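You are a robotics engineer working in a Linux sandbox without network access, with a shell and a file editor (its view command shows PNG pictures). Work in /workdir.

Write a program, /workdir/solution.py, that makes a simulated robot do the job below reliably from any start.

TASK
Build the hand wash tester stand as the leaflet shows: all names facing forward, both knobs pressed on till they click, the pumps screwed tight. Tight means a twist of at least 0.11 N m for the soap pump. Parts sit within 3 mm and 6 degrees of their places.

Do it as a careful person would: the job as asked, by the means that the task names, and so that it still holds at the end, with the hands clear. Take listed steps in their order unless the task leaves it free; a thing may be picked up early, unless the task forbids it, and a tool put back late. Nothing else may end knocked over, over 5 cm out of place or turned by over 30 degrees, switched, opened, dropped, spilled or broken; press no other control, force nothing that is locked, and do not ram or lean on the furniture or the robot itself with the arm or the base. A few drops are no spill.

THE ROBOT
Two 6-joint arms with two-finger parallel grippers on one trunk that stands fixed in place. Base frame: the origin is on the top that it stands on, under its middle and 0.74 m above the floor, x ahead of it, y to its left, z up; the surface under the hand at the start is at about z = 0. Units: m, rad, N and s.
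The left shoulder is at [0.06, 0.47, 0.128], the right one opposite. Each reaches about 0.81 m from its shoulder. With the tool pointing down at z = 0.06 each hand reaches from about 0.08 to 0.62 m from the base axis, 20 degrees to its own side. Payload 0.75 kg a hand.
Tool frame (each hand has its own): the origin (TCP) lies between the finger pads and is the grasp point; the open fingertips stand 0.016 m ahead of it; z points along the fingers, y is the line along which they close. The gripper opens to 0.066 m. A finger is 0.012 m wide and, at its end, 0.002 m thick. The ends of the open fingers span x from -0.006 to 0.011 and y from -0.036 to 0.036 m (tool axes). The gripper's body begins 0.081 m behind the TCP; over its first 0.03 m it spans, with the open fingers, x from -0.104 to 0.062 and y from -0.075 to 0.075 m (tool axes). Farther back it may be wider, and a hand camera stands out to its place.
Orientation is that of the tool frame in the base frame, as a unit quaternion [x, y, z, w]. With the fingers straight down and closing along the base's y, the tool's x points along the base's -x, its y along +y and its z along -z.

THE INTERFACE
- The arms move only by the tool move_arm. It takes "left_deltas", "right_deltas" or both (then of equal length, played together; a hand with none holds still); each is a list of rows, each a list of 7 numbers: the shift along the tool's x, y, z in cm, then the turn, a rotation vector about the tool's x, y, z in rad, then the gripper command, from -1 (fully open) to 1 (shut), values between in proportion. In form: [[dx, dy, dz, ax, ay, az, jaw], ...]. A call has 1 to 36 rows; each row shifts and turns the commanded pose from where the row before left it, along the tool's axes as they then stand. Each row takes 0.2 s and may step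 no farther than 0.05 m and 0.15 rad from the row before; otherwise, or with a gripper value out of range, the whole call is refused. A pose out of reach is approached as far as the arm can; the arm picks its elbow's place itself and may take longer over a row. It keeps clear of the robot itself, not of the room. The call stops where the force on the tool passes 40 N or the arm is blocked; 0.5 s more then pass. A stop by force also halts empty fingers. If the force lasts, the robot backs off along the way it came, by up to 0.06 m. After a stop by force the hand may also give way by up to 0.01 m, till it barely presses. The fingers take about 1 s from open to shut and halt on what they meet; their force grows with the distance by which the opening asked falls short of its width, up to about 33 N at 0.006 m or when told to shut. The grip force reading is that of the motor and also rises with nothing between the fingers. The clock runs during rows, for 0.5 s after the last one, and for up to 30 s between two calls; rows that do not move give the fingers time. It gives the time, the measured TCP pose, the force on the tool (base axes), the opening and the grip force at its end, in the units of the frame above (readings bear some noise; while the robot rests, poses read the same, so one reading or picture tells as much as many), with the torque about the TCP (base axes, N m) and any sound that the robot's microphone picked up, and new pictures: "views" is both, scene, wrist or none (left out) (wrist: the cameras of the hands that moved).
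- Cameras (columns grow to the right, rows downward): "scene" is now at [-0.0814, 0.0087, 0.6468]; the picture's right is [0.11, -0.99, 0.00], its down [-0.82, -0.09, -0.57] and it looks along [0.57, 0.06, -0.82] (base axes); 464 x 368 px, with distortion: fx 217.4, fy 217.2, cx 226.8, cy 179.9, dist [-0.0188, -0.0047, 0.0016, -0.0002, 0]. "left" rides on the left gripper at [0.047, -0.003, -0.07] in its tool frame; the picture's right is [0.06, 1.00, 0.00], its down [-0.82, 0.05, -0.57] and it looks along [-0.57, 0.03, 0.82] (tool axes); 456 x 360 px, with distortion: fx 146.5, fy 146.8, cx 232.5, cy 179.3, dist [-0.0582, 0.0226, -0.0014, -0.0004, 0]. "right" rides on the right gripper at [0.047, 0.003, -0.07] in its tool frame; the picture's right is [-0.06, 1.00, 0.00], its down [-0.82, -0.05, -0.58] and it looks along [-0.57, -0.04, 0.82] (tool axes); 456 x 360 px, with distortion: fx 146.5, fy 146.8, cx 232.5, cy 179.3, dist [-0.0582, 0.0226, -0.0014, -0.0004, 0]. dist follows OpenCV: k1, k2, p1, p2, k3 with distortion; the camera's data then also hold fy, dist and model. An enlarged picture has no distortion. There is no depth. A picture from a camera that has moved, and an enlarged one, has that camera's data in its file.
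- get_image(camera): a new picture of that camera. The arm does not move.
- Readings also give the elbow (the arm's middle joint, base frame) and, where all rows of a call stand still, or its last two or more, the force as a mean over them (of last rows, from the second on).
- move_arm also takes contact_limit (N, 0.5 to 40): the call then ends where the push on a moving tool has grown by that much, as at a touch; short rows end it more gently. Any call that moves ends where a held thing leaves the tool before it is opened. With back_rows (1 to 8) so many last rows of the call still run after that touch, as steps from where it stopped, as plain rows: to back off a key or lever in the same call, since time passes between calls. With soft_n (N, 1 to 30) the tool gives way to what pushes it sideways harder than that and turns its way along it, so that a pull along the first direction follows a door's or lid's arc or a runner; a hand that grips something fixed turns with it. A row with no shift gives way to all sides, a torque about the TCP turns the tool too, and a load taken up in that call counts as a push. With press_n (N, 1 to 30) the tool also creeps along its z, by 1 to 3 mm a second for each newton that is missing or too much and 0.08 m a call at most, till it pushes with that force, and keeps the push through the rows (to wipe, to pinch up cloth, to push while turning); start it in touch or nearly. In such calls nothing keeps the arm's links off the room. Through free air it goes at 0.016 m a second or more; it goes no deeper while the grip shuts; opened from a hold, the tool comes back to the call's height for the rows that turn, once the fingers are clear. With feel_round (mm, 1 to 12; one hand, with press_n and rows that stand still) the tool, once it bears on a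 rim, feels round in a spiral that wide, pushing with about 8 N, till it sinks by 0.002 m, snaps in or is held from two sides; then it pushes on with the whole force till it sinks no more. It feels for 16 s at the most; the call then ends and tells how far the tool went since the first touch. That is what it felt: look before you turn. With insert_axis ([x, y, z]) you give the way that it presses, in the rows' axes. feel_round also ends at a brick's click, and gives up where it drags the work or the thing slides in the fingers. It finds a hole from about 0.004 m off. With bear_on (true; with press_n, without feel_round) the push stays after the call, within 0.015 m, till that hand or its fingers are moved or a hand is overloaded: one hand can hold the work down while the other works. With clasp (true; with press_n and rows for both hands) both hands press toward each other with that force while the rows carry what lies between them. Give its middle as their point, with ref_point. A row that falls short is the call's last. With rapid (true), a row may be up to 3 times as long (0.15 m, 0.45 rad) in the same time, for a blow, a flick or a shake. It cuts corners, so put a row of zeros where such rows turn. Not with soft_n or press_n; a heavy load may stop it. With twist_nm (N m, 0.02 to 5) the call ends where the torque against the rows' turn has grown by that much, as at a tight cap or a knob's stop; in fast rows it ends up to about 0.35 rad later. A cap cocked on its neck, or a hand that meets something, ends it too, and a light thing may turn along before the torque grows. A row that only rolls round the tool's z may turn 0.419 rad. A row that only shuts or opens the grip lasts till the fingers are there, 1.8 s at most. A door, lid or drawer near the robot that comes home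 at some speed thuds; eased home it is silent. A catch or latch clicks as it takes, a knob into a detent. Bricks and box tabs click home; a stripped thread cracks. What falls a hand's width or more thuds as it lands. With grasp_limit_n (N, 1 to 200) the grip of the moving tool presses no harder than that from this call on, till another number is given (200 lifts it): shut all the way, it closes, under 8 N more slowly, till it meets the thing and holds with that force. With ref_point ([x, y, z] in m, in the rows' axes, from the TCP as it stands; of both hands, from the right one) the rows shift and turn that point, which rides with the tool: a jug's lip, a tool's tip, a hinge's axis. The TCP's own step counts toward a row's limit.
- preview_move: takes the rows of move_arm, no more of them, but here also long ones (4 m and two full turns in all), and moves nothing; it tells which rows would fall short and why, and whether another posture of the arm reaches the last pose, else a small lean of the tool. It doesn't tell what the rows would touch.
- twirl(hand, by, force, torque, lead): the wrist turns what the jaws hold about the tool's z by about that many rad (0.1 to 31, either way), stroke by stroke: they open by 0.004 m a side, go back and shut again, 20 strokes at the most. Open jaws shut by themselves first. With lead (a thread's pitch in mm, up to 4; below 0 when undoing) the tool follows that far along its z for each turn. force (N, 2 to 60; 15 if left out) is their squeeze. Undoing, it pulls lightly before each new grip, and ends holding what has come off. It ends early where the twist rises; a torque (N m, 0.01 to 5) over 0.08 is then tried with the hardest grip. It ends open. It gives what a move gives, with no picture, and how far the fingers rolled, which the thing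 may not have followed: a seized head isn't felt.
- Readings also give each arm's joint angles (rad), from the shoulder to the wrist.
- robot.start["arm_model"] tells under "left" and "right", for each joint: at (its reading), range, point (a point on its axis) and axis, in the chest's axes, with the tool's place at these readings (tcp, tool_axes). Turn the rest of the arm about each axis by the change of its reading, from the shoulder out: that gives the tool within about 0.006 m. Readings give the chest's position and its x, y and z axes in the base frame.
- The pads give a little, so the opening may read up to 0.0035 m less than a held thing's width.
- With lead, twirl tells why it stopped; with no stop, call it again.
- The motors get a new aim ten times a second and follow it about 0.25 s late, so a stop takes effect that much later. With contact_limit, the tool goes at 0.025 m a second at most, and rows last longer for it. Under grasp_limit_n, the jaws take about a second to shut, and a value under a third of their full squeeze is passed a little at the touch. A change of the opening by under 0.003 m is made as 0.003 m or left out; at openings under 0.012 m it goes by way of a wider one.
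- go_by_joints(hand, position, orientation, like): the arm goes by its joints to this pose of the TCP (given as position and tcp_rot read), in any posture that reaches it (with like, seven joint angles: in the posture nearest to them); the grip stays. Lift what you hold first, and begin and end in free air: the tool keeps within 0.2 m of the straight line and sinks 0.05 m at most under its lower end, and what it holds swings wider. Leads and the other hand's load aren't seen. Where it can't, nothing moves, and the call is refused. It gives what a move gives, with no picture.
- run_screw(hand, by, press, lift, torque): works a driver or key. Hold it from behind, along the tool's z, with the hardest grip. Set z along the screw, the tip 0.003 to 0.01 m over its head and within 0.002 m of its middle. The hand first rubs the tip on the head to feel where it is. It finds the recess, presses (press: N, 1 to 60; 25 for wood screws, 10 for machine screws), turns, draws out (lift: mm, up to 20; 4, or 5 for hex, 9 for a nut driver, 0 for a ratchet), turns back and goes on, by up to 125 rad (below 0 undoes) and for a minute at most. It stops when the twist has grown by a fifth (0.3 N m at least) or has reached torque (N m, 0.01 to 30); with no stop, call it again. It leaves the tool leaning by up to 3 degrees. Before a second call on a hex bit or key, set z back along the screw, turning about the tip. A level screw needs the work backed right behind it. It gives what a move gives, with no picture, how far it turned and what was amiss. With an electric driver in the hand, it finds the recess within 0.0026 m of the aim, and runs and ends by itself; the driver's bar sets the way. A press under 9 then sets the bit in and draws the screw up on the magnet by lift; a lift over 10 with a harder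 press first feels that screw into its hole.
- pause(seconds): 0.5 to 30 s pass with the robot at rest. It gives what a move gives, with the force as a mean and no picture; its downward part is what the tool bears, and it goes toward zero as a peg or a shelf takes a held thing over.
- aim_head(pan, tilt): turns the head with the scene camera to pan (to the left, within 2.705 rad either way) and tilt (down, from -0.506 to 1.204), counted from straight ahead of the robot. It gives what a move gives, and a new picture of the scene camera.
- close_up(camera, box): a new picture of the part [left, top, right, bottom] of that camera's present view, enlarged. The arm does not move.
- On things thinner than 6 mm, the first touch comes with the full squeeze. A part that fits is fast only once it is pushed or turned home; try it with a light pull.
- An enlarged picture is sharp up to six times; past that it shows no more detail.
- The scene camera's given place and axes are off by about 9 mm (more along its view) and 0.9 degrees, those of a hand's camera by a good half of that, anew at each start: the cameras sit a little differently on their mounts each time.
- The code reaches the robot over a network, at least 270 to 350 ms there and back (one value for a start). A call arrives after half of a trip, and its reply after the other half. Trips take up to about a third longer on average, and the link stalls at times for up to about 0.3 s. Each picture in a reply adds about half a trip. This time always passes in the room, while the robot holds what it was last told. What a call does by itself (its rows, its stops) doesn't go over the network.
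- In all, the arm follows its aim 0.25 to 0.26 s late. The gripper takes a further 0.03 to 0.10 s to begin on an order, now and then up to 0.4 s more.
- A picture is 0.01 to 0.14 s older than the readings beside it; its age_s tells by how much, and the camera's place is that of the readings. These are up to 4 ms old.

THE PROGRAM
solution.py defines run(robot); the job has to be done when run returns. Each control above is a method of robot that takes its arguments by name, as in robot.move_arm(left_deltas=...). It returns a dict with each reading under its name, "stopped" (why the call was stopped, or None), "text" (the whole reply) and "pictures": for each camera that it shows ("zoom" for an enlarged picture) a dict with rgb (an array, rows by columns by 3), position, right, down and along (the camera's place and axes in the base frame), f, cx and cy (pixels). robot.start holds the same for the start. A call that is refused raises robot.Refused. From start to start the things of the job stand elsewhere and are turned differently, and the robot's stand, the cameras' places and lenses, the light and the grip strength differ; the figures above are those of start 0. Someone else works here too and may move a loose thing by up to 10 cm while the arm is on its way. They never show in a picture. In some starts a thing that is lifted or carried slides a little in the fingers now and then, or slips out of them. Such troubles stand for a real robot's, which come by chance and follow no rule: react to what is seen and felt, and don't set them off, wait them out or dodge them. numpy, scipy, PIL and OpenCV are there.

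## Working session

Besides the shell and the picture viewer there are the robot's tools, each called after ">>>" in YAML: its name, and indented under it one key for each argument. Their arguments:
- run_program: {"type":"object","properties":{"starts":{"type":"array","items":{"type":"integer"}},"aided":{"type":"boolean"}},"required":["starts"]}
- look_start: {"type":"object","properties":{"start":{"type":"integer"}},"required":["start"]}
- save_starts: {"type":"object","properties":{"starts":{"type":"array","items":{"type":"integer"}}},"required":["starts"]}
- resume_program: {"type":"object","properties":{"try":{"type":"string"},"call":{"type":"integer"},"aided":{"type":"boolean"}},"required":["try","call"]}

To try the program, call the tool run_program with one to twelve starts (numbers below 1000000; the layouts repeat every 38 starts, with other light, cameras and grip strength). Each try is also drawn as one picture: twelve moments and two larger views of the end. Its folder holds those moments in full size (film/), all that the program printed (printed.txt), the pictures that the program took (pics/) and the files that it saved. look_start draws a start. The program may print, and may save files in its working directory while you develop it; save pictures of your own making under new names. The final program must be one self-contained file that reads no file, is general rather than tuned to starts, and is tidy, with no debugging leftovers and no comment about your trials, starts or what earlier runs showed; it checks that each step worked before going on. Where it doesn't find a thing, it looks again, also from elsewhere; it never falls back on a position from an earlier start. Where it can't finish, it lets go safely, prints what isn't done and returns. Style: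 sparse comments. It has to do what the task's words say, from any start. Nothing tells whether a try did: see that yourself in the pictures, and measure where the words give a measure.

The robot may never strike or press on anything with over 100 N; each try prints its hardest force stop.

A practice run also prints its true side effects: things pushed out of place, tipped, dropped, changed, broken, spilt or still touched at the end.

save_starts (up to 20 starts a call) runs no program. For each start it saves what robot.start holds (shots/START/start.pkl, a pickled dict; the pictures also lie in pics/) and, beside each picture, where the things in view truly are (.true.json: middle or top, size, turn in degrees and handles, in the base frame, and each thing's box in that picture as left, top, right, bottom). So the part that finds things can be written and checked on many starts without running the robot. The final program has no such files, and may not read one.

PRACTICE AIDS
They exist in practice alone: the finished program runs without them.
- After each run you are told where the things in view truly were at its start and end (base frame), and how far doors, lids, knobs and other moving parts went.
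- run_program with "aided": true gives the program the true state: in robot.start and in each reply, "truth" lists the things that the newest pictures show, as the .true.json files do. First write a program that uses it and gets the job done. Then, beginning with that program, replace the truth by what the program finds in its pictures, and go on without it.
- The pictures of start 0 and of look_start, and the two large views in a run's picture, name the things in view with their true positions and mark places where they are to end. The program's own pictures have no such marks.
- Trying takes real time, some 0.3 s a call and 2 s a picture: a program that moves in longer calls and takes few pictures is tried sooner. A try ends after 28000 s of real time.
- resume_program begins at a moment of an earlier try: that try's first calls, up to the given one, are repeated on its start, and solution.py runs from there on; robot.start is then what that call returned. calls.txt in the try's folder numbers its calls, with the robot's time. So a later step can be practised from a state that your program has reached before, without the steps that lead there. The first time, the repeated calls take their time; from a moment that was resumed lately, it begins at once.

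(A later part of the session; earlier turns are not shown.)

```bash
cd /workdir && cat src/60_search.py
```

```text
# ---------------------------------------------------------------- finding things

def table_grid(step):
    axes = [np.linspace(low, high, 2 * int((high - low) / step) + 3)[1::2] for low, high in TABLE.T]
    return np.array([(x, y, 0) for x in axes[0] for y in axes[1]])


def sweep(view, thing, rest, centre, radius):
    """For each turn of a thing that rests near `centre`, its best few (score, pose) by its outline."""
    kind, eye = thing.kind, view.pose[:3, 3]
    cell, level = kind.grain / 2 * MM, carry(rest, kind.middle)[2]

    def flat(points):
        xy = eye + (points - eye) * (level - eye[2]) / np.minimum(points[:, 2:] - eye[2], -0.05) - centre
        return (xy[:, 0] + 1j * xy[:, 1]) / cell

    def channels(z, polar=1.0, plain=1.0):
        doubled = z * z / (np.abs(z) + 1e-9)
        return np.stack([polar * z.real, polar * z.imag, plain * doubled.real, plain * doubled.imag], -1).astype(np.float32)

    sides = kind.sides if abs(rest[2, 2]) > 0.9 else 1
    yaws = circle(int(2 * np.pi * kind.reach(rest) / cell / 4 / sides) + 1) / sides if sides else np.zeros(1)
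    outlines = []
    for pose in shift(centre) @ spin(Z, yaws) @ rest:
        index, points, out, outline = kind.shape.seen_from(carry(inv(pose), eye))
        at, ahead, outside = (flat(carry(pose, (points + MM * d)[outline])) for d in (0, kind.shape.along[index], out))
        normal = 1j * (ahead - at) / (np.abs(ahead - at) + 1e-9)
        outlines.append((pose, at, normal * np.sign((normal.conj() * (outside - at)).real)))
    half, slack = int(max(np.abs(at).max() for _, at, _ in outlines)) + 2, int(radius / cell) + 1
    x, y = np.mgrid[-half - slack:half + slack + 1, -half - slack:half + slack + 1] * cell
    uv = view.project(centre + np.stack([x, y, 0 * x + level], -1))
    image = sample(view.tone(thing.tone), uv)
    fall = -ndimage.gaussian_filter(image, 1.3, (1, 0)) - 1j * ndimage.gaussian_filter(image, 1.3, (0, 1))
    plain = (1 + REVERSED.get(thing.tone, -1)) / 2
    field = channels(fall / (np.abs(fall) + 0.06 - 0.04 * plain) * view.inside(uv), 1 - plain, plain)
    found = []
    for pose, at, normal in outlines:
        template = np.zeros((2 * half + 1, 2 * half + 1, 4), np.float32)
        np.add.at(template, (np.rint(at.real).astype(int) + half, np.rint(at.imag).astype(int) + half), channels(normal))
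        scores = cv2.matchTemplate(field, template, cv2.TM_CCORR)
        for _ in range(1 if kind.sides else 2 if sides else 6):
            _, score, _, (j, i) = cv2.minMaxLoc(scores)
            found.append((score / len(at), shift(cell * np.array([i - slack, j - slack, 0])) @ pose))
            cv2.circle(scores, (j, i), 10, -np.inf, -1)
    return found


def places_for(room, thing):
    """Where to search for a thing: (rest, centre, radius, bonus)."""
    kind, holder, places = thing.kind, room.all(HOLDER)[0], []
    for k, rest in enumerate(kind.rests + (kind.tumbles if thing.dropped else [])):
        usual = k < len(kind.rests)
        radius = np.clip(kind.grain * MM * 0.8 / np.ptp(carry(rest, kind.shape.points)[:, 2]), 0.03, 0.1)
        places += [(rest, centre, radius, 0.08 * (k == 0) if usual else -0.04) for centre in table_grid(2 * radius)
                   if usual or thing.tone in COLOURS or norm(centre - thing.lost_at) < 0.1 + radius]
    if thing.dropped and kind is not PUMP:
        seats = [other.seat for other in room.all(kind)] if kind.sides else free_seats(room, thing)[::24]
        places += [(shift(pose[2, 3] * Z), levelled(room.base.pose @ pose)[:3, 3], 0.003, 0.3) for pose in seats]
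    if kind is PUMP and holder.pose is not None:
        places += [(shift(HOLDER_TOP * MM * Z), carry(levelled(holder.pose), (x, y, 0)), 0.025, 0.3)
                   for x, y in itertools.product((-0.052, 0, 0.052), repeat=2)]
    return places


def candidates(room, views, thing):
    """Where the thing might be, the likeliest first: (score, pose, rest, view)."""
    key, known = (thing.kind, thing.tone, str(thing.lost_at)), views[0].maps
    if key not in known:
        found, spread = [], np.random.default_rng(0).uniform(-1.1, 1.1, (1, 1500, 3)) * [1, 1, 0]
        for rest, centre, radius, bonus in places_for(room, thing):
            patch = centre + carry(rest, thing.kind.middle) + spread * radius
            left = np.ones(patch.shape[:2], bool)
            for view in sorted(views, key=lambda view: -view.inside(view.project(patch), 10).sum()):
                uv = view.project(patch)
                likely = left & view.inside(uv) & ((sample(view.tone(thing.tone), uv) > 0.5) | (thing.tone in REVERSED))
                likely[likely] = ~explained(room, thing, patch[likely], view.pose[:3, 3])
                left &= ~view.inside(uv, 10)
                if likely.sum() > 2 and between(centre - view.pose[:3, 3], -Z) < 1.05:
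                    found += [(score + bonus, pose, rest, view)
                              for score, pose in sweep(view, thing, rest, centre, radius) if score + bonus / 3 > 0.19]
        known[key] = sorted(found, key=lambda option: -option[0])
    return known[key]


def explained(room, thing, points, eye):
    """Which points are in line with a known thing of the same colour."""
    alike = room.screens(thing, *(other for other in room.things if other.tone != thing.tone or other.kind not in PARTS))
    return hidden(points + 0.2 * unit(points - eye), eye, alike)


def surfaced(room, thing, pose, eye):
    """The pose brought toward the eye till it is free of all known things."""
    poses = shift(np.outer(np.arange(0, 0.13, 0.003), unit(eye - carry(pose, thing.kind.middle)))) @ pose
    gaps = clearance(place_balls(poses, thing.kind.balls * [1, 1, 1, 0.45]), room.screens(thing), 0.002, floor=False)
    return poses[np.argmax(gaps > 0)]


def lumps(kind, pose):
    """Points well inside a thing."""
    return carry(pose, np.vstack([(s.centre + s.corners[::len(s.corners) // 8]) / 2 for s in kind.shape.solids]))


def sight_of(room, thing, view, slack):
    """Fits a resting thing that may be `slack` mm off. The sight's `quality` tells how well it fits."""
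    kind, pose = thing.kind, thing.settled()
    pivot = carry(pose, kind.holds[0] if kind is PUMP else kind.middle)  # a pump rocks on its collar
    turning = slack * MM / kind.reach(pose) / DEG * bool(kind.sides or abs(pose[2, 2]) < 0.9)
    tipping = 6 if thing.crooked or kind is PUMP else 0.4
    if thing.tumbled:
        ray = unit(view.pose[:3, 3] - pivot)
        axes = turn(unit(np.cross(Z, ray)) * between(Z, ray))
        guess = Guess(pose, [slack + 1, slack + 1, 7] + [min(0.4 / kind.radius, 13)] * 3, pivot, axes)
    else:
        guess = Guess(pose, (slack, slack, 2.5 if thing.crooked else 1.1, tipping, tipping, turning), pivot)
    sight = Sight(view, thing.shape, thing.tone, guess, screens=room.screens(thing, *room.all(BAR_REST)))
    sight.seek(guess, kind.grain, 800)
    sight = fit_from_many(sight, 16 if thing.crooked or thing.tone in REVERSED else 5)
    sight.quality = sight.share * min(sight.cover / 0.5, sight.count / 20, 1)
    inner = lumps(kind, np.eye(4))
    inner = inner[sight.shows(inner)]
    if thing.tone not in REVERSED:
        sight.quality *= min(sample(sight.tone, sight.pixels(inner)[None]).mean() / 0.4, 1) if len(inner) else 0
    return sight


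def read_name(thing, sight):
    """Adds to the evidence on which face bears the name: print is rough, a blank face is smooth."""
    half, y, low, high = thing.kind.name_zone
    z, x = np.mgrid[low:high:0.5, -half:half:0.5]
    for k, face in enumerate(thing.kind.faces):
        points = carry(face, np.stack([x, 0 * x + y, z], -1) * MM)
        pose, uv = sight.thing.pose @ face, sight.pixels(points)
        facing = -unit(sight.camera.pose[:3, 3] - carry(sight.thing.pose, points.mean((0, 1)))) @ pose[:3, 1]
        sharpness = abs(np.linalg.det([uv[0, 2] - uv[0, 0], uv[2, 0] - uv[0, 0]])) / norm(uv[2, 0] - uv[0, 0])
        if facing > 0.25 and sharpness > 0.6 and sight.shows(points[::3, ::3].reshape(-1, 3)).all():
            shade = sample(sight.view.rgb.mean(2), uv)
            strokes = ndimage.gaussian_filter(shade, (2.5, 1)) - ndimage.gaussian_filter(shade, (2.5, 3.5))
            rough = np.percentile(np.abs(strokes), 80) / shade.mean() + 1e-6
            if thing.kind is BOTTLE and cv2.resize(sample(sight.tone, uv), (2, 2), interpolation=cv2.INTER_AREA).max() > 0.6:
                rough = 1e-6  # a label would cover the colour
            note("  face", k, facing, sharpness, rough)
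            thing.evidence[k] += np.clip(2 * np.log(rough / 0.034), -1, 1.5) * min(2.5 * facing * sharpness, 2)


def find_nozzle(thing, sight):
    scores = {}
    for angle in circle(72):
        trial = Sight(sight.view, pump_shape(angle), "white", sight.thing, sight.camera, sight.screens)
        if carry(sight.thing.pose, trial.shape.solids[-1].corners)[:, 2].min() > -0.004 and trial.choose():
            trial.match(1.2)
            close = np.clip(1.5 - np.abs(trial.misses(trial.uv)) / np.maximum(1.2 * trial.scale, 1.5), 0, 1)
            scores[angle] = np.sum(np.where(trial.outline, trial.weight * close - 0.45, 2.3 * trial.weight * close - 0.3))
            scores[angle] += 2 * (angle == thing.nozzle)
    thing.nozzle = max(scores, key=scores.get, default=None)


def measure(room, thing, view, slack):
    """Updates a thing from a view, if it is about where it was."""
    sight = sight_of(room, thing, view, slack)
    note("measure", thing.name, sight.quality, sight.cover, offset(thing.pose, sight.thing.pose, thing.middle) / U6, show=[sight])
    if sight.quality < {"white": 0.5, "black": 0.7}.get(thing.tone, 0.55):
        return False
    thing.pose, thing.quality = sight.thing.pose, sight.quality
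    if thing.kind.name_zone:
        read_name(thing, sight)
    if thing.kind is PUMP:
        find_nozzle(thing, sight)
    return True


def trials(room, thing, views):
    """Copies of the thing at its likeliest places, a few for each sort of attitude: (score, copy, view)."""
    kind, others, sorts = thing.kind, room.screens(thing, *room.all(BAR_REST)), {}
    supports = [other for other in room.things if other.kind is BAR_REST or thing.dropped and other.kind is not LEAFLET]
    solids = [(solid, np.eye(4)) for solid in FIXTURES] + room.screens(thing, *supports)
    for score, pose, rest, view in candidates(room, views, thing):
        trial, eye, inner = copy(thing), view.pose[:3, 3], lumps(kind, pose)
        trial.pose, trial.rest, trial.nozzle = pose, rest, None
        trial.tumbled = any(rest is tumble for tumble in kind.tumbles)
        tried = sorts.setdefault((trial.tumbled, round(rest[2, 2])), [])
        if (len(tried) >= 6 or any(norm(inner[:, None] - t, axis=2).min(1).max() < 0.26 * kind.reach(pose) for t in tried)
                or any(solid.gap(carry(inv(at), inner[:8])).min() < 0 for solid, at in solids)
                or explained(room, thing, inner, eye).mean() > 0.5):
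            continue
        if thing.dropped and trial.corners[:, 2].min() < 0.005:
            trial.pose = surfaced(room, thing, pose, eye)
            trial.tumbled |= (trial.pose - pose)[2, 3] > 0.005
        trial.crooked = trial.tumbled or kind is PUMP and rest[2, 2] > 0.9
        if hidden(lumps(kind, trial.pose), eye, others).mean() < 0.7:
            tried.append(inner)
            yield score, trial, view


def spot(room, thing, camera, views):
    """Finds a thing in views from where the camera now is, and confirms it in a close-up. Returns the rival fits."""
    fits = []
    for score, trial, view in trials(room, thing, views):
        sight = sight_of(room, trial, view, thing.kind.grain)
        trial.pose = sight.thing.pose
        fits.append((sight.quality + score * (0.3 if thing.dropped else 1) - trial.oddness, trial, sight))
    fits = [(trial, sight) for _, trial, sight in sorted(fits, key=lambda f: -f[0]) if sight.quality > 0.45 + trial.oddness]
    note("spot", thing.name, [(round(float(s.quality), 2), int(t.tumbled)) for t, s in fits[:3]])
    for trial, _ in fits[:2]:
        thing.adopt(trial)
        if measure(room, thing, camera.shoot(thing.corners), 2):
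            return [(rival, sight) for rival, sight in fits if norm(rival.middle - thing.middle) < 0.05][:12]
    thing.pose = None
    return []


def decide(room, thing, rivals, view):
    """One view leaves the pose of a fallen thing in doubt: takes the fit that also holds in a second one."""
    thing.pose = None
    for trial, first in rivals:
        second = sight_of(room, trial, view, 5)
        first.thing, first.camera = second.thing, Guess(first.view.pose, (3, 3, 3, 0, 0, 0))
        first.camera.u[:3] = (carry(second.thing.pose, thing.kind.middle) - trial.middle) / 0.003
        fit([first, second])
        trial.pose, trial.quality = second.thing.pose, first.share * second.share * min(second.count / 20, 1) - trial.oddness
    thing.adopt(max((trial for trial, _ in rivals), key=lambda trial: trial.quality))
    note("decided", thing.name, thing.tumbled, sorted(round(float(t.quality), 2) for t, _ in rivals)[-4:], thing.middle / MM, thing.pose[2, :3])
    thing.tumbled = False


def spot_all(room, things, camera, views):
    """What is found but fits poorly, or may have fallen, has to stand a second look, from elsewhere."""
    for thing, rivals in [(thing, spot(room, thing, camera, views)) for thing in things]:
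        fallen = rivals and (thing.dropped or thing.oddness > 0.1)
        if fallen or rivals and thing.quality < 0.7:
            def worth(eyes):
                clear = np.mean([~hidden(p, eyes, room.screens(thing)) for p in lumps(thing.kind, thing.pose)[::3]], 0)
                return clear + np.minimum(between(eyes - thing.middle, views[0].pose[:3, 3] - thing.middle), 0.6)

            with suppress(Failed):
                look_closely(room, thing, worth, thing.failures, rivals if fallen else ())


def survey(room, things):
    """Looks for things all over the table with the scene camera."""
    room.park()
    xs, ys = ((0.02, 0.3), (0.28, 0.68)), ((-0.48, -0.14), (-0.17, 0.17), (0.14, 0.52))
    views = [room.head.shoot(np.array(list(itertools.product(x, y, (0, 0.05)))), 0) for x in xs for y in ys]
    spot_all(room, things, room.head, views)


def best_viewpoint(room, target, distances, worth, seed=0):
    """The arm and the free pose from which its camera sees the target, by the worth of the camera's place."""
    poses, options = viewpoints(target, distances, 1500, seed=seed), []
    for arm in room.arms:
        q, eyes = arm.solve(poses), (poses @ arm.mount)[:, :3, 3]
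        merit = np.where((arm.leeway(q) > 0.05) & (poses[:, 2, 3] > 0.1), worth(eyes), -9)
        merit -= 0.04 * np.abs(q - arm.q).max(1) + 0.2 * np.maximum(np.abs(q[:, 3]) - 1.2, 0)
        best = np.argsort(-merit)[:400]
        best = best[(merit[best] > -5) & (room.transit_gap(arm, q[best]) > 0.03)]
        options += [(merit[k], arm, poses[k]) for k in best[:1]]
    if not options:
        raise Failed("no hand can get a view of that place")
    return max(options, key=lambda option: option[0])[1:]


def visit(room, arm, pose):
    room.park(room.other(arm))
    room.travel(arm, pose)


def look_closely(room, thing, worth, seed, rivals=()):
    arm, pose = best_viewpoint(room, thing.middle, (0.17, 0.4),
                               lambda eyes: worth(eyes) - norm(eyes - thing.middle, axis=1), seed)
    visit(room, arm, pose)
    view = arm.shoot(thing.corners, 20 if rivals else 8)
    if rivals:
        decide(room, thing, rivals, view)
    if not measure(room, thing, view, 4):
        raise Lost(thing)


def explore(room, things, looks):
    """Searches with the hands' cameras, first where a thing was lost and where the scene camera can't see."""
    points, rng = table_grid(0.02) + 0.01 * Z, np.random.default_rng(looks)
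    need = 0.03 + hidden(points, room.head.eye()[:3, 3], room.screens())
    need *= clearance(np.append(points, 0 * points[:, :1], 1)[:, None], room.obstacles(), floor=False) > 0.008
    need += sum(2 * np.exp(-(norm(points - thing.lost_at, axis=1) / 0.09) ** 2)
                for thing in things if thing.pose is None and thing.lost_at is not None)
    need *= np.min([norm(points - arm.shoulder, axis=1) for arm in room.arms], 0) < 0.68
    close = norm(points[:, None] - points, axis=2) < 0.09
    for look in range(looks):
        missing = [thing for thing in things if thing.pose is None]
        if not missing:
            return
        zone = close[np.argmax(close @ need)]
        target, toward = np.average(points[zone], 0, need[zone] + 1e-9), unit(Z + rng.normal(0, 0.2, 3))
        try:
            arm, pose = best_viewpoint(room, target, (0.25, 0.33), lambda eyes: unit(eyes - target) @ toward, look)
            visit(room, arm, pose)
            view = arm.shoot(points[zone], 25)
            spot_all(room, missing, arm, [view])
            need[view.inside(view.project(points), 20) & ~hidden(points, view.pose[:3, 3], room.screens())] *= 0.1
        except Failed as failure:
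            print(failure)
        need[zone] *= 0.4


def read_faces(room, thing):
    """Looks at the faces that may bear the name."""
    for look in range(3):
        if thing.front_known:
            break
        faces = (thing.pose @ thing.kind.faces)[thing.evidence > thing.evidence.max() - 1]
        half, y, low, _ = np.array(thing.kind.name_zone) * MM

        def worth(eyes):
            clear = [~np.any([hidden(carry(face, [1.3 * x, y, low]), eyes, room.screens(thing)) for x in (-half, half)], 0)
                     * np.clip(-4 * unit(eyes - carry(face, [0, y, low])) @ face[:3, 1] - 1.2, 0, 1) for face in faces]
            return np.minimum(np.sum(clear, 0), len(faces) - 1)

        look_closely(room, thing, worth, look)


def find_front(room, thing):
    read_faces(room, thing)
    if thing.kind.name_zone and thing.front_known:
        face = thing.kind.faces[np.argmax(thing.evidence)]
        thing.pose, thing.rest = thing.pose @ face, thing.rest @ face
        thing.evidence = 1.5 * (np.arange(len(thing.evidence)) == 0)


def find_leaflet(room):
    guess = Guess(shift(0.52 * X), (15, 50, 0, 0, 0, 3))
    sight = Sight(room.head.shoot(), LEAFLET.shape, "white", guess)
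    sight.reversed = -1
    sight.seek(guess, LEAFLET.grain, 3000)
    fit([sight], (8, 5))
    note("leaflet", sight.share, guess.pose[:3, 3] * 1000, show=[sight])
    room.all(LEAFLET)[0].pose = guess.pose


def fit_stand(room, view, pose, slack=2.5, screens=()):
    """Fits the base with all that is on it: its pose, and how many edge samples were found and expected."""
    room.put_base(levelled(pose))
    guess = Guess(room.base.pose, (slack, slack, 1.2, 0.4, 0.4, slack / 3), room.base.middle)
    camera = Guess(view.pose, (0, 0, 0 if room.ready else 25, 0, 0, 0), axes=view.pose[:3, :3])
    sights = [Sight(view, Shape(thing.shape.step).join(thing.shape, inv(guess.pose) @ thing.pose), thing.tone, guess,
                    camera, room.screens(thing) + list(screens))
              for thing in room.things if thing is room.base or thing.placed and thing.kind.sides]
    if slack > 3:
        sights[0].seek(guess, slack, 800)
    fit(sights, (4, 2.5, 1.5, 1) if room.ready else (8, 6, 4, 2.5, 1.5, 1))
    found, expected = sum(s.count for s in sights), sum(s.outline.sum() for s in sights)
    note("base", found / max(expected, 1), found, offset(pose, guess.pose, view.pose[:3, 3] * [1, 1, 0]) / U6, np.sqrt(np.diag(guess.covariance)) / U6, show=sights)
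    room.put_base(pose)
    return guess.pose, found, expected


def see_base(room, view, screens=(), slack=2.5):
    """Updates the base's pose, if the view shows enough of it. False if it isn't there."""
    pose, found, expected = fit_stand(room, view, room.base.pose, slack, screens)
    if found > max(0.55 * expected, 40):
        room.put_base(pose)
    return found > 0.55 * (expected - 50)


def spot_base(room, camera):
    view, tried, fits = camera.shoot(), [], []
    for _, pose, _, _ in candidates(room, [view], room.base):
        corners = carry(pose, BASE.shape.corners)
        if len(tried) < 8 and all(np.abs(corners - other).max() > 0.025 for other in tried):
            tried.append(corners)
            fits.append(fit_stand(room, view, pose, 6))
    for pose, _, _ in sorted(fits, key=lambda f: -f[1] / (f[2] + 20))[:2]:
        pose, found, expected = fit_stand(room, camera.shoot(carry(pose, BASE.shape.corners)), pose)
        if found > max(0.55 * (expected - 50), 40):
            return levelled(pose)
    return None


def find_base(room):
    """Looks for the base with the scene camera, then with those of the free hands."""
    room.put_base(None)
    room.put_base(spot_base(room, room.head))
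    for arm in room.arms:
        if room.base.pose is None and not arm.held:
            visit(room, arm, shift((0.22, 0.1 * arm.side, 0.27)) @ spin(Y, np.pi))
            room.put_base(spot_base(room, arm))
            room.park(arm)
    if room.base.pose is None:
        room.base.failures += 1
        raise Failed("the base is nowhere to be seen")


def check_base(room):
    room.park()
    view = room.head.shoot()
    if room.base.pose is None or not see_base(room, view, slack=5):
        find_base(room)
    return view


def count_pumps(room):
    """A neck that shows its colour bears no pump; any other does."""
    for bottle in room.all(BOTTLE):
        rim = carry(bottle.pose, (NECK_TOP * Z + 8 * spin(Z, circle(12))[:, :3, 0]) * MM)
        bare = sample(room.picture.tone(bottle.tone), room.picture.project(rim)[None]).mean() > 0.06
        booked = [pump for pump in room.all(PUMP) if pump.placed and norm((pump.seat - bottle.seat)[:2, 3]) < 0.01]
        missing = sorted((pump for pump in room.all(PUMP) if pump.pose is None), key=lambda pump: pump.sought)
        for pump in (booked if bare else [] if booked else missing[:1]):
            pump.seat = shift((*bottle.seat[:2, 3], THREAD_TOP * MM))
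            pump.pose, pump.placed, pump.crooked, pump.wound = room.base.pose @ pump.seat, True, True, 0
            if bare:
                pump.lose(pump.middle)
            note("neck", bottle.name, bare)


def refresh(room, wanted):
    """Checks that the loose things are where they were, and looks for the ones that aren't."""
    before, room.picture = room.picture, check_base(room)
    if wanted.kind is PUMP:
        count_pumps(room)
    loose = [thing for thing in room.things if not thing.placed and thing.kind not in (BASE, LEAFLET, BAR_REST)]
    for thing in loose if before else ():
        if thing.pose is None or hidden(thing.corners, room.head.eye()[:3, 3], room.screens(thing)).mean() > 0.6:
            continue
        uv = room.picture.project(thing.corners)
        patch = np.stack(np.meshgrid(*np.linspace(uv.min(0) - 2, uv.max(0) + 2, 30).T), -1)
        alike = np.corrcoef([sample(view.rgb, patch).ravel() for view in (before, room.picture)])[0, 1]
        if not alike > 0.9 and not measure(room, thing, room.head.shoot(thing.corners), 5):
            thing.lose(thing.middle)
    missing = [thing for thing in loose if thing.pose is None]
    if any(not thing.sought or thing is wanted for thing in missing):
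        survey(room, missing)
        room.unseen = []
        explore(room, missing, 4 + 4 * wanted.failures * (wanted.pose is None))
    for thing in loose:
        thing.sought = thing.pose is None
    bar, rest = room.all(BAR) + room.all(BAR_REST)
    if rest.pose is None and bar.pose is not None:
        rest.pose = levelled(bar.pose)
```

```bash
cd /workdir && cat src/80_handling.py
```

```text
# ---------------------------------------------------------------- taking and placing

def refit(room, thing, view, pose, spreads, axes=np.eye(3)):
    """Fits a thing that most likely is at `pose`. The farther off a fit lies, the better it has to be."""
    kind, pivot = thing.kind, carry(pose, thing.kind.holds[0])

    def sight(spread, tone):
        return Sight(view, kind.shape, tone, Guess(pose, spread, pivot, axes), screens=room.screens(thing))

    def unmoved(tone):
        result = sight(np.minimum(spreads[0], (1, 1, 1, 0.3, 0.3, 0.3)), tone)
        fit([result], (1.5, 1, 0.8))
        return result

    still = unmoved(thing.tone)
    if still.coloured and 0.3 < still.share < 0.8:  # in deep shade its edges show no colour
        still = max(still, unmoved("metal"), key=lambda option: option.share)
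    old_edges = still.pixels(np.vstack([still.points, kind.shape.ridges]))
    for spread, tries in zip(spreads, (1,) if still.share > 0.8 else (16,) if still.share > 0.42 else (16, 150)):
        moved = fit_from_many(sight(spread, thing.tone), tries)
        change = offset(pose, moved.thing.pose, pivot) / np.repeat([0.004, 8 * DEG], 3)
        margin = 0.45 if kind is KNOB else min(0.12 + 0.04 * change @ change, 0.3)
        new_edges = np.sum(norm(moved.pixels(moved.points)[moved.good, None] - old_edges, axis=2).min(1) > 2.5)
        support = new_edges if kind is TILE else moved.count
        if moved.share > max(still.share + margin, 0.6 if kind is PUMP else 0.68) and support > 10:
            return moved
    return still


def check_hold(arm):
    if arm.opening < arm.held.kind.width(arm.grasp) - 0.008:
        thing, arm.held = arm.held, None
        thing.lose(arm.pose[:3, 3])
        raise Failed(f"the {thing.name} slipped out of the fingers")


def see_held(room, arm, view):
    """Updates how the held thing sits in the fingers. Returns what it hides."""
    check_hold(arm)
    thing, spreads = arm.held, [(4, 0.6, 4, 1.5, 8, 1.5), (7, 0.6, 7, 1.5, 22, 1.5)]
    sight = refit(room, thing, view, view.tool @ arm.grasp, spreads, view.tool[:3, :3])
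    note("held", thing.name, sight.share, sight.count, offset(arm.grasp, inv(view.tool) @ sight.thing.pose, carry(arm.grasp, thing.kind.holds[0])) / U6, show=[sight])
    thing.quality = sight.share
    if sight.share > 0.55:
        arm.grasp = inv(view.tool) @ sight.thing.pose
    return [(solid, view.tool @ arm.grasp) for solid in thing.shape.solids]


def reach_in(arm, tool, opening, distance):
    """Moves the fingers along their own line to a pose."""
    near = tool @ shift(-0.008 * Z)
    arm.jaw = opening
    arm.glide(tool @ shift(-distance * Z), near, step=0.008, dwell=2, contact_limit=18)
    arm.learn(near)
    arm.glide(tool, start=near, step=0.003)
    note("at grasp", offset(tool, arm.pose, tool[:3, 3]) / U6)


def take(room, arm, thing, grasp):
    kind, width = thing.kind, thing.kind.width(grasp)
    arm.jaw = OPEN
    visit(room, arm, thing.pose @ inv(grasp) @ shift(-kind.standoff * Z))
    if not measure(room, thing, arm.shoot(thing.corners, 25), 6):
        raise Lost(thing)
    slack = widest(room, arm, thing, thing.pose, grasp, WIDE)
    if not slack or not len(usable(thing, grasp[None])):
        raise Failed(f"the {thing.name} needs another grasp")
    tool = thing.pose @ inv(grasp)
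    reach_in(arm, tool, width + slack, 0.85 * kind.standoff)
    arm.grip(0, grasp_limit_n=200)
    note("gripped", thing.name, arm.opening * 1000, arm.reading("gripper_force"))
    if not -0.005 < arm.opening - width < 0.003:
        raise Failed(f"the fingers missed the {thing.name}")
    slid = carry(inv(arm.pose) @ thing.pose - grasp, kind.holds[kind.hold(grasp)])
    arm.held, arm.grasp, arm.origin = thing, shift(slid * [1, 0, 1]) @ grasp, shift(way_out(kind, thing.pose)) @ tool
    thing.pose, thing.crooked, thing.tumbled = None, False, False
    arm.glide(arm.origin, step=0.008)
    see_held(room, arm, arm.shoot())


def let_go(arm, distance, slack=0):
    thing, arm.held = arm.held, None
    if thing:
        thing.pose = arm.pose @ arm.grasp
    arm.grip(arm.opening + max(slack, NARROW) + MM)
    arm.glide(arm.pose @ shift(-distance * Z), step=0.01)


def look_at_stand(room, arm):
    view = arm.shoot()
    if not see_base(room, view, see_held(room, arm, view) if arm.held else ()):
        raise Lost(room.base)


def check_seat(room, arm, thing):
    """Looks closely whether a thing sits in its place."""
    sight = refit(room, thing, arm.shoot(thing.corners, 15), thing.pose, [(2, 2, 4, 5, 5, 3), (3, 3, 6, 12, 12, 5)])
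    error = offset(thing.pose, sight.thing.pose, thing.middle)
    note("seated", thing.name, sight.share, sight.cover, error / U6, show=[sight])
    if sight.count < 0.5 * (sight.outline.sum() - 15):
        raise Lost(thing)
    if norm(error[:2]) > 0.004 or error[2] > 0.0028 or norm(error[3:]) > 5.5 * DEG:
        thing.pose, thing.placed, thing.done, thing.crooked = sight.thing.pose, False, False, True
        raise Failed(f"the {thing.name} sits badly")


def inspect(room, base):
    """A last look at the tiles, which nothing locks in their slots."""
    target, front = (base.pose @ seat(0, SLOT_Y, BASE_TOP))[:3, 3], unit(Z - base.pose[:3, 1])
    arm, pose = best_viewpoint(room, target, (0.2, 0.27), lambda eyes: 3 * unit(eyes - target) @ front, base.failures)
    arm.jaw = OPEN
    visit(room, arm, pose)
    if not see_base(room, arm.shoot(base.corners)):
        raise Lost(base)
    for tile in room.all(TILE):
        check_seat(room, arm, tile)
    base.done = True


def push_till_click(arm, clicks):
    """Pushes straight down, harder and harder, till more than so many clicks have been heard."""
    start = arm.pose
    with suppress(Failed):
        for force in (7, 12, 17, 22, 26, 30, 33, 34):
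            if arm.link.clicks == clicks and (start - arm.pose)[2, 3] < 0.01:
                arm.lean(force * Z)
                note("lean", arm.reading("contact_force"), (arm.pose - start)[:3, 3] / MM)
    arm.take_over()
    return arm.link.clicks > clicks


def feel_in(arm, place, start, width):
    """Lowers the held thing from just over its place and feels it in. True if it gets there."""
    kind, home = arm.held.kind, place @ inv(arm.grasp)

    def miss():
        return offset(home, arm.pose, place[:3, 3])

    inward = 0.001 * unit((arm.shoulder - home[:3, 3]) * [1, 1, 0])  # a push sends the soft arm outward
    arm.glide(*[shift(inward + (kind.entry + h) * Z) @ home for h in (0.007, -0.006)], start=start, step=0.003)
    note("before", miss() / U6)
    on_rim = miss()[2] > kind.entry - 0.004
    if on_rim:
        arm.press(10, feel_round=width)
    cocked = on_rim and kind is PUMP and miss()[2] > 0.0005
    if cocked:
        note("cocked", miss() / U6)
        arm.glide(home, step=0.002)
    if cocked or not on_rim or kind.sides and miss()[2] > 0.003:
        arm.press(10, 2 * DEG * bool(kind.sides) * np.sin(np.arange(1, 13) * np.pi / 3), arm.pose[2, :3])
    note("felt", miss() / U6, arm.opening * 1000)
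    check_hold(arm)
    return miss()[2] < (0.003 if kind is PUMP else 0.0055) and norm(miss()[:2]) < 0.0075


def insert(room, arm, seat):
    """Lines the held thing up over its seat by the hand's camera and puts it in."""
    thing, kind, clicks = arm.held, arm.held.kind, room.link.clicks

    def tool_at(height):
        return room.base.pose @ seat @ shift(height * Z) @ inv(arm.grasp)

    def look():
        """Returns how far beside its seat the thing points."""
        look_at_stand(room, arm)
        change = np.abs(offset(planned, tool_at(0), planned[:3, 3]))
        if thing.quality < 0.38 or np.any(change > np.repeat([0.01, 6 * DEG], 3)):
            raise Failed(f"the {thing.name} has slid in the fingers")
        return norm(offset(tool_at(0), arm.pose, carry(room.base.pose @ seat, kind.shape.corners[:, 2].min() * Z))[:2])

    def go_to(*heights):
        arm.glide(*map(tool_at, heights), step=0.006, dwell=2)
        arm.learn(tool_at(heights[-1]))

    planned = tool_at(0)
    visit(room, arm, tool_at(kind.hover))
    for attempt in range(3):
        for _ in range(4):
            if look() < 0.0035 or kind is not PUMP:  # a pump's tube enters from up here
                break
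            go_to(kind.hover + 0.008, kind.hover)
        top = tool_at(kind.entry + 0.012)
        go_to(0.95 * kind.hover, kind.entry + 0.012)
        if look() < 0.009 and (arm.pose - top)[2, 3] < 0.011 and feel_in(arm, room.base.pose @ seat, top, 6 + attempt):
            thing.done = kind is KNOB and push_till_click(arm, clicks)
            thing.seat, thing.placed = seat, True
            slack = widest(room, arm, thing, room.base.pose @ seat, arm.grasp, PAST_NOZZLE) if kind is PUMP else 0
            let_go(arm, kind.standoff, slack)
            arm.grip(OPEN)
            room.put_base(room.base.pose)
            if kind.sides:
                look_at_stand(room, arm)
                check_seat(room, arm, thing)
            return
        arm.glide(shift(0.6 * kind.entry * Z) @ arm.pose, tool_at(kind.hover), step=0.006)
    if kind is KNOB and thing.dropped:  # upside down it looks much the same
        arm.grasp = arm.grasp @ shift(2 * kind.middle) @ spin(Y, np.pi)
    raise Failed(f"the {thing.name} won't go in")


def set_down(room, arm, pose):
    thing, kind = arm.held, arm.held.kind
    visit(room, arm, shift(0.035 * Z) @ pose @ inv(arm.grasp))
    see_held(room, arm, arm.shoot())
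    near = shift(0.008 * Z) @ pose @ inv(arm.grasp)
    arm.glide(near, step=0.006, dwell=2)
    arm.learn(near)
    arm.glide(shift(-0.0095 * Z) @ near, start=near, step=0.003)
    let_go(arm, kind.standoff)
    arm.grip(OPEN)
    thing.pose, thing.rest = pose, kind.resting(pose)
    if not measure(room, thing, arm.shoot(thing.corners, 25), 5):
        raise Lost(thing)


def bring(room, thing):
    """Moves a thing to its seat, or else to a place from where that can be done."""
    fresh = not room.bearer
    if fresh:
        if thing.pose is None:
            raise Failed(f"the {thing.name} is nowhere to be seen")
        find_front(room, thing)
        arm, grasp, _, _ = plan(room, thing, feasible(room, thing, thing.pose[None]))
        note("take", thing.name, arm.name, thing.middle, (thing.pose @ inv(grasp))[:3, 2])
        take(room, arm, thing, grasp)
    arm = room.bearer
    _, _, seat, pose = plan(room, thing, {arm: (arm.grasp[None], np.zeros(1))}, fresh or thing.failures % 2)
    if seat is None:
        note("stage", pose[:3, 3])
        thing.detours += 1
        set_down(room, arm, pose)
    else:
        note("insert", seat[0, 3], (room.base.pose @ seat @ inv(arm.grasp))[:3, 2])
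        insert(room, arm, seat)


def check_name(room, thing):
    """Reads once more, on the stand, which way a name faces."""
    thing.evidence = np.where(thing.kind.faces[:, 2, 2] > 0, 0.3 * thing.evidence, -10)
    measure(room, thing, room.head.shoot(thing.corners, 4), 1)
    note("name", thing.name, thing.evidence)
    if thing.evidence.argmax():
        read_faces(room, thing)
    room.put_base(room.base.pose)
    if thing.evidence.max() > thing.evidence[0] + 1:
        thing.placed, thing.crooked = False, True
        raise Failed(f"the name on the {thing.name} doesn't face forward")
    thing.done = True


def from_above(room, arm, thing, height, angles, opening):
    """Upright poses of the pads' middle over a thing on the stand, and their joint angles; only the free ones."""
    tools = shift(thing.pose[:3, 3] + height * Z) @ spin(Z, angles) @ spin(Y, np.pi) @ shift(-PADS)
    q = arm.solve(tools)
    free = (arm.leeway(q - arm.zero) > 0.02) & (clearance(arm.balls(q, opening), room.obstacles(thing)) > 0)
    return tools[free], q[free]


def nearest_arm(room, thing, height, opening):
    for arm in sorted(room.arms, key=lambda arm: norm(arm.shoulder - thing.middle)):
        if len(from_above(room, arm, thing, height, circle(12), opening)[0]):
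            return arm
    raise Failed(f"no hand reaches over the {thing.name}")


def press_home(room, knob):
    """Pushes a knob that hasn't clicked with the fingertips."""
    arm, clicks = nearest_arm(room, knob, 0.034, 0.006), room.link.clicks
    tools, q = from_above(room, arm, knob, 0.034, circle(12), 0.006)
    tool, before, arm.jaw = tools[np.argmin(np.abs(q[:, 5]))], knob.middle, 0.006
    visit(room, arm, shift(0.05 * Z) @ tool)
    look_at_stand(room, arm)
    reach_in(arm, shift(knob.middle - before) @ tool, 0.006, 0.04)
    knob.done = push_till_click(arm, clicks)
    arm.glide(shift(0.05 * Z) @ tool)
    if not knob.done:
        knob.placed, knob.crooked = not knob.failures % 2, True
        raise Failed("the knob didn't click")
```

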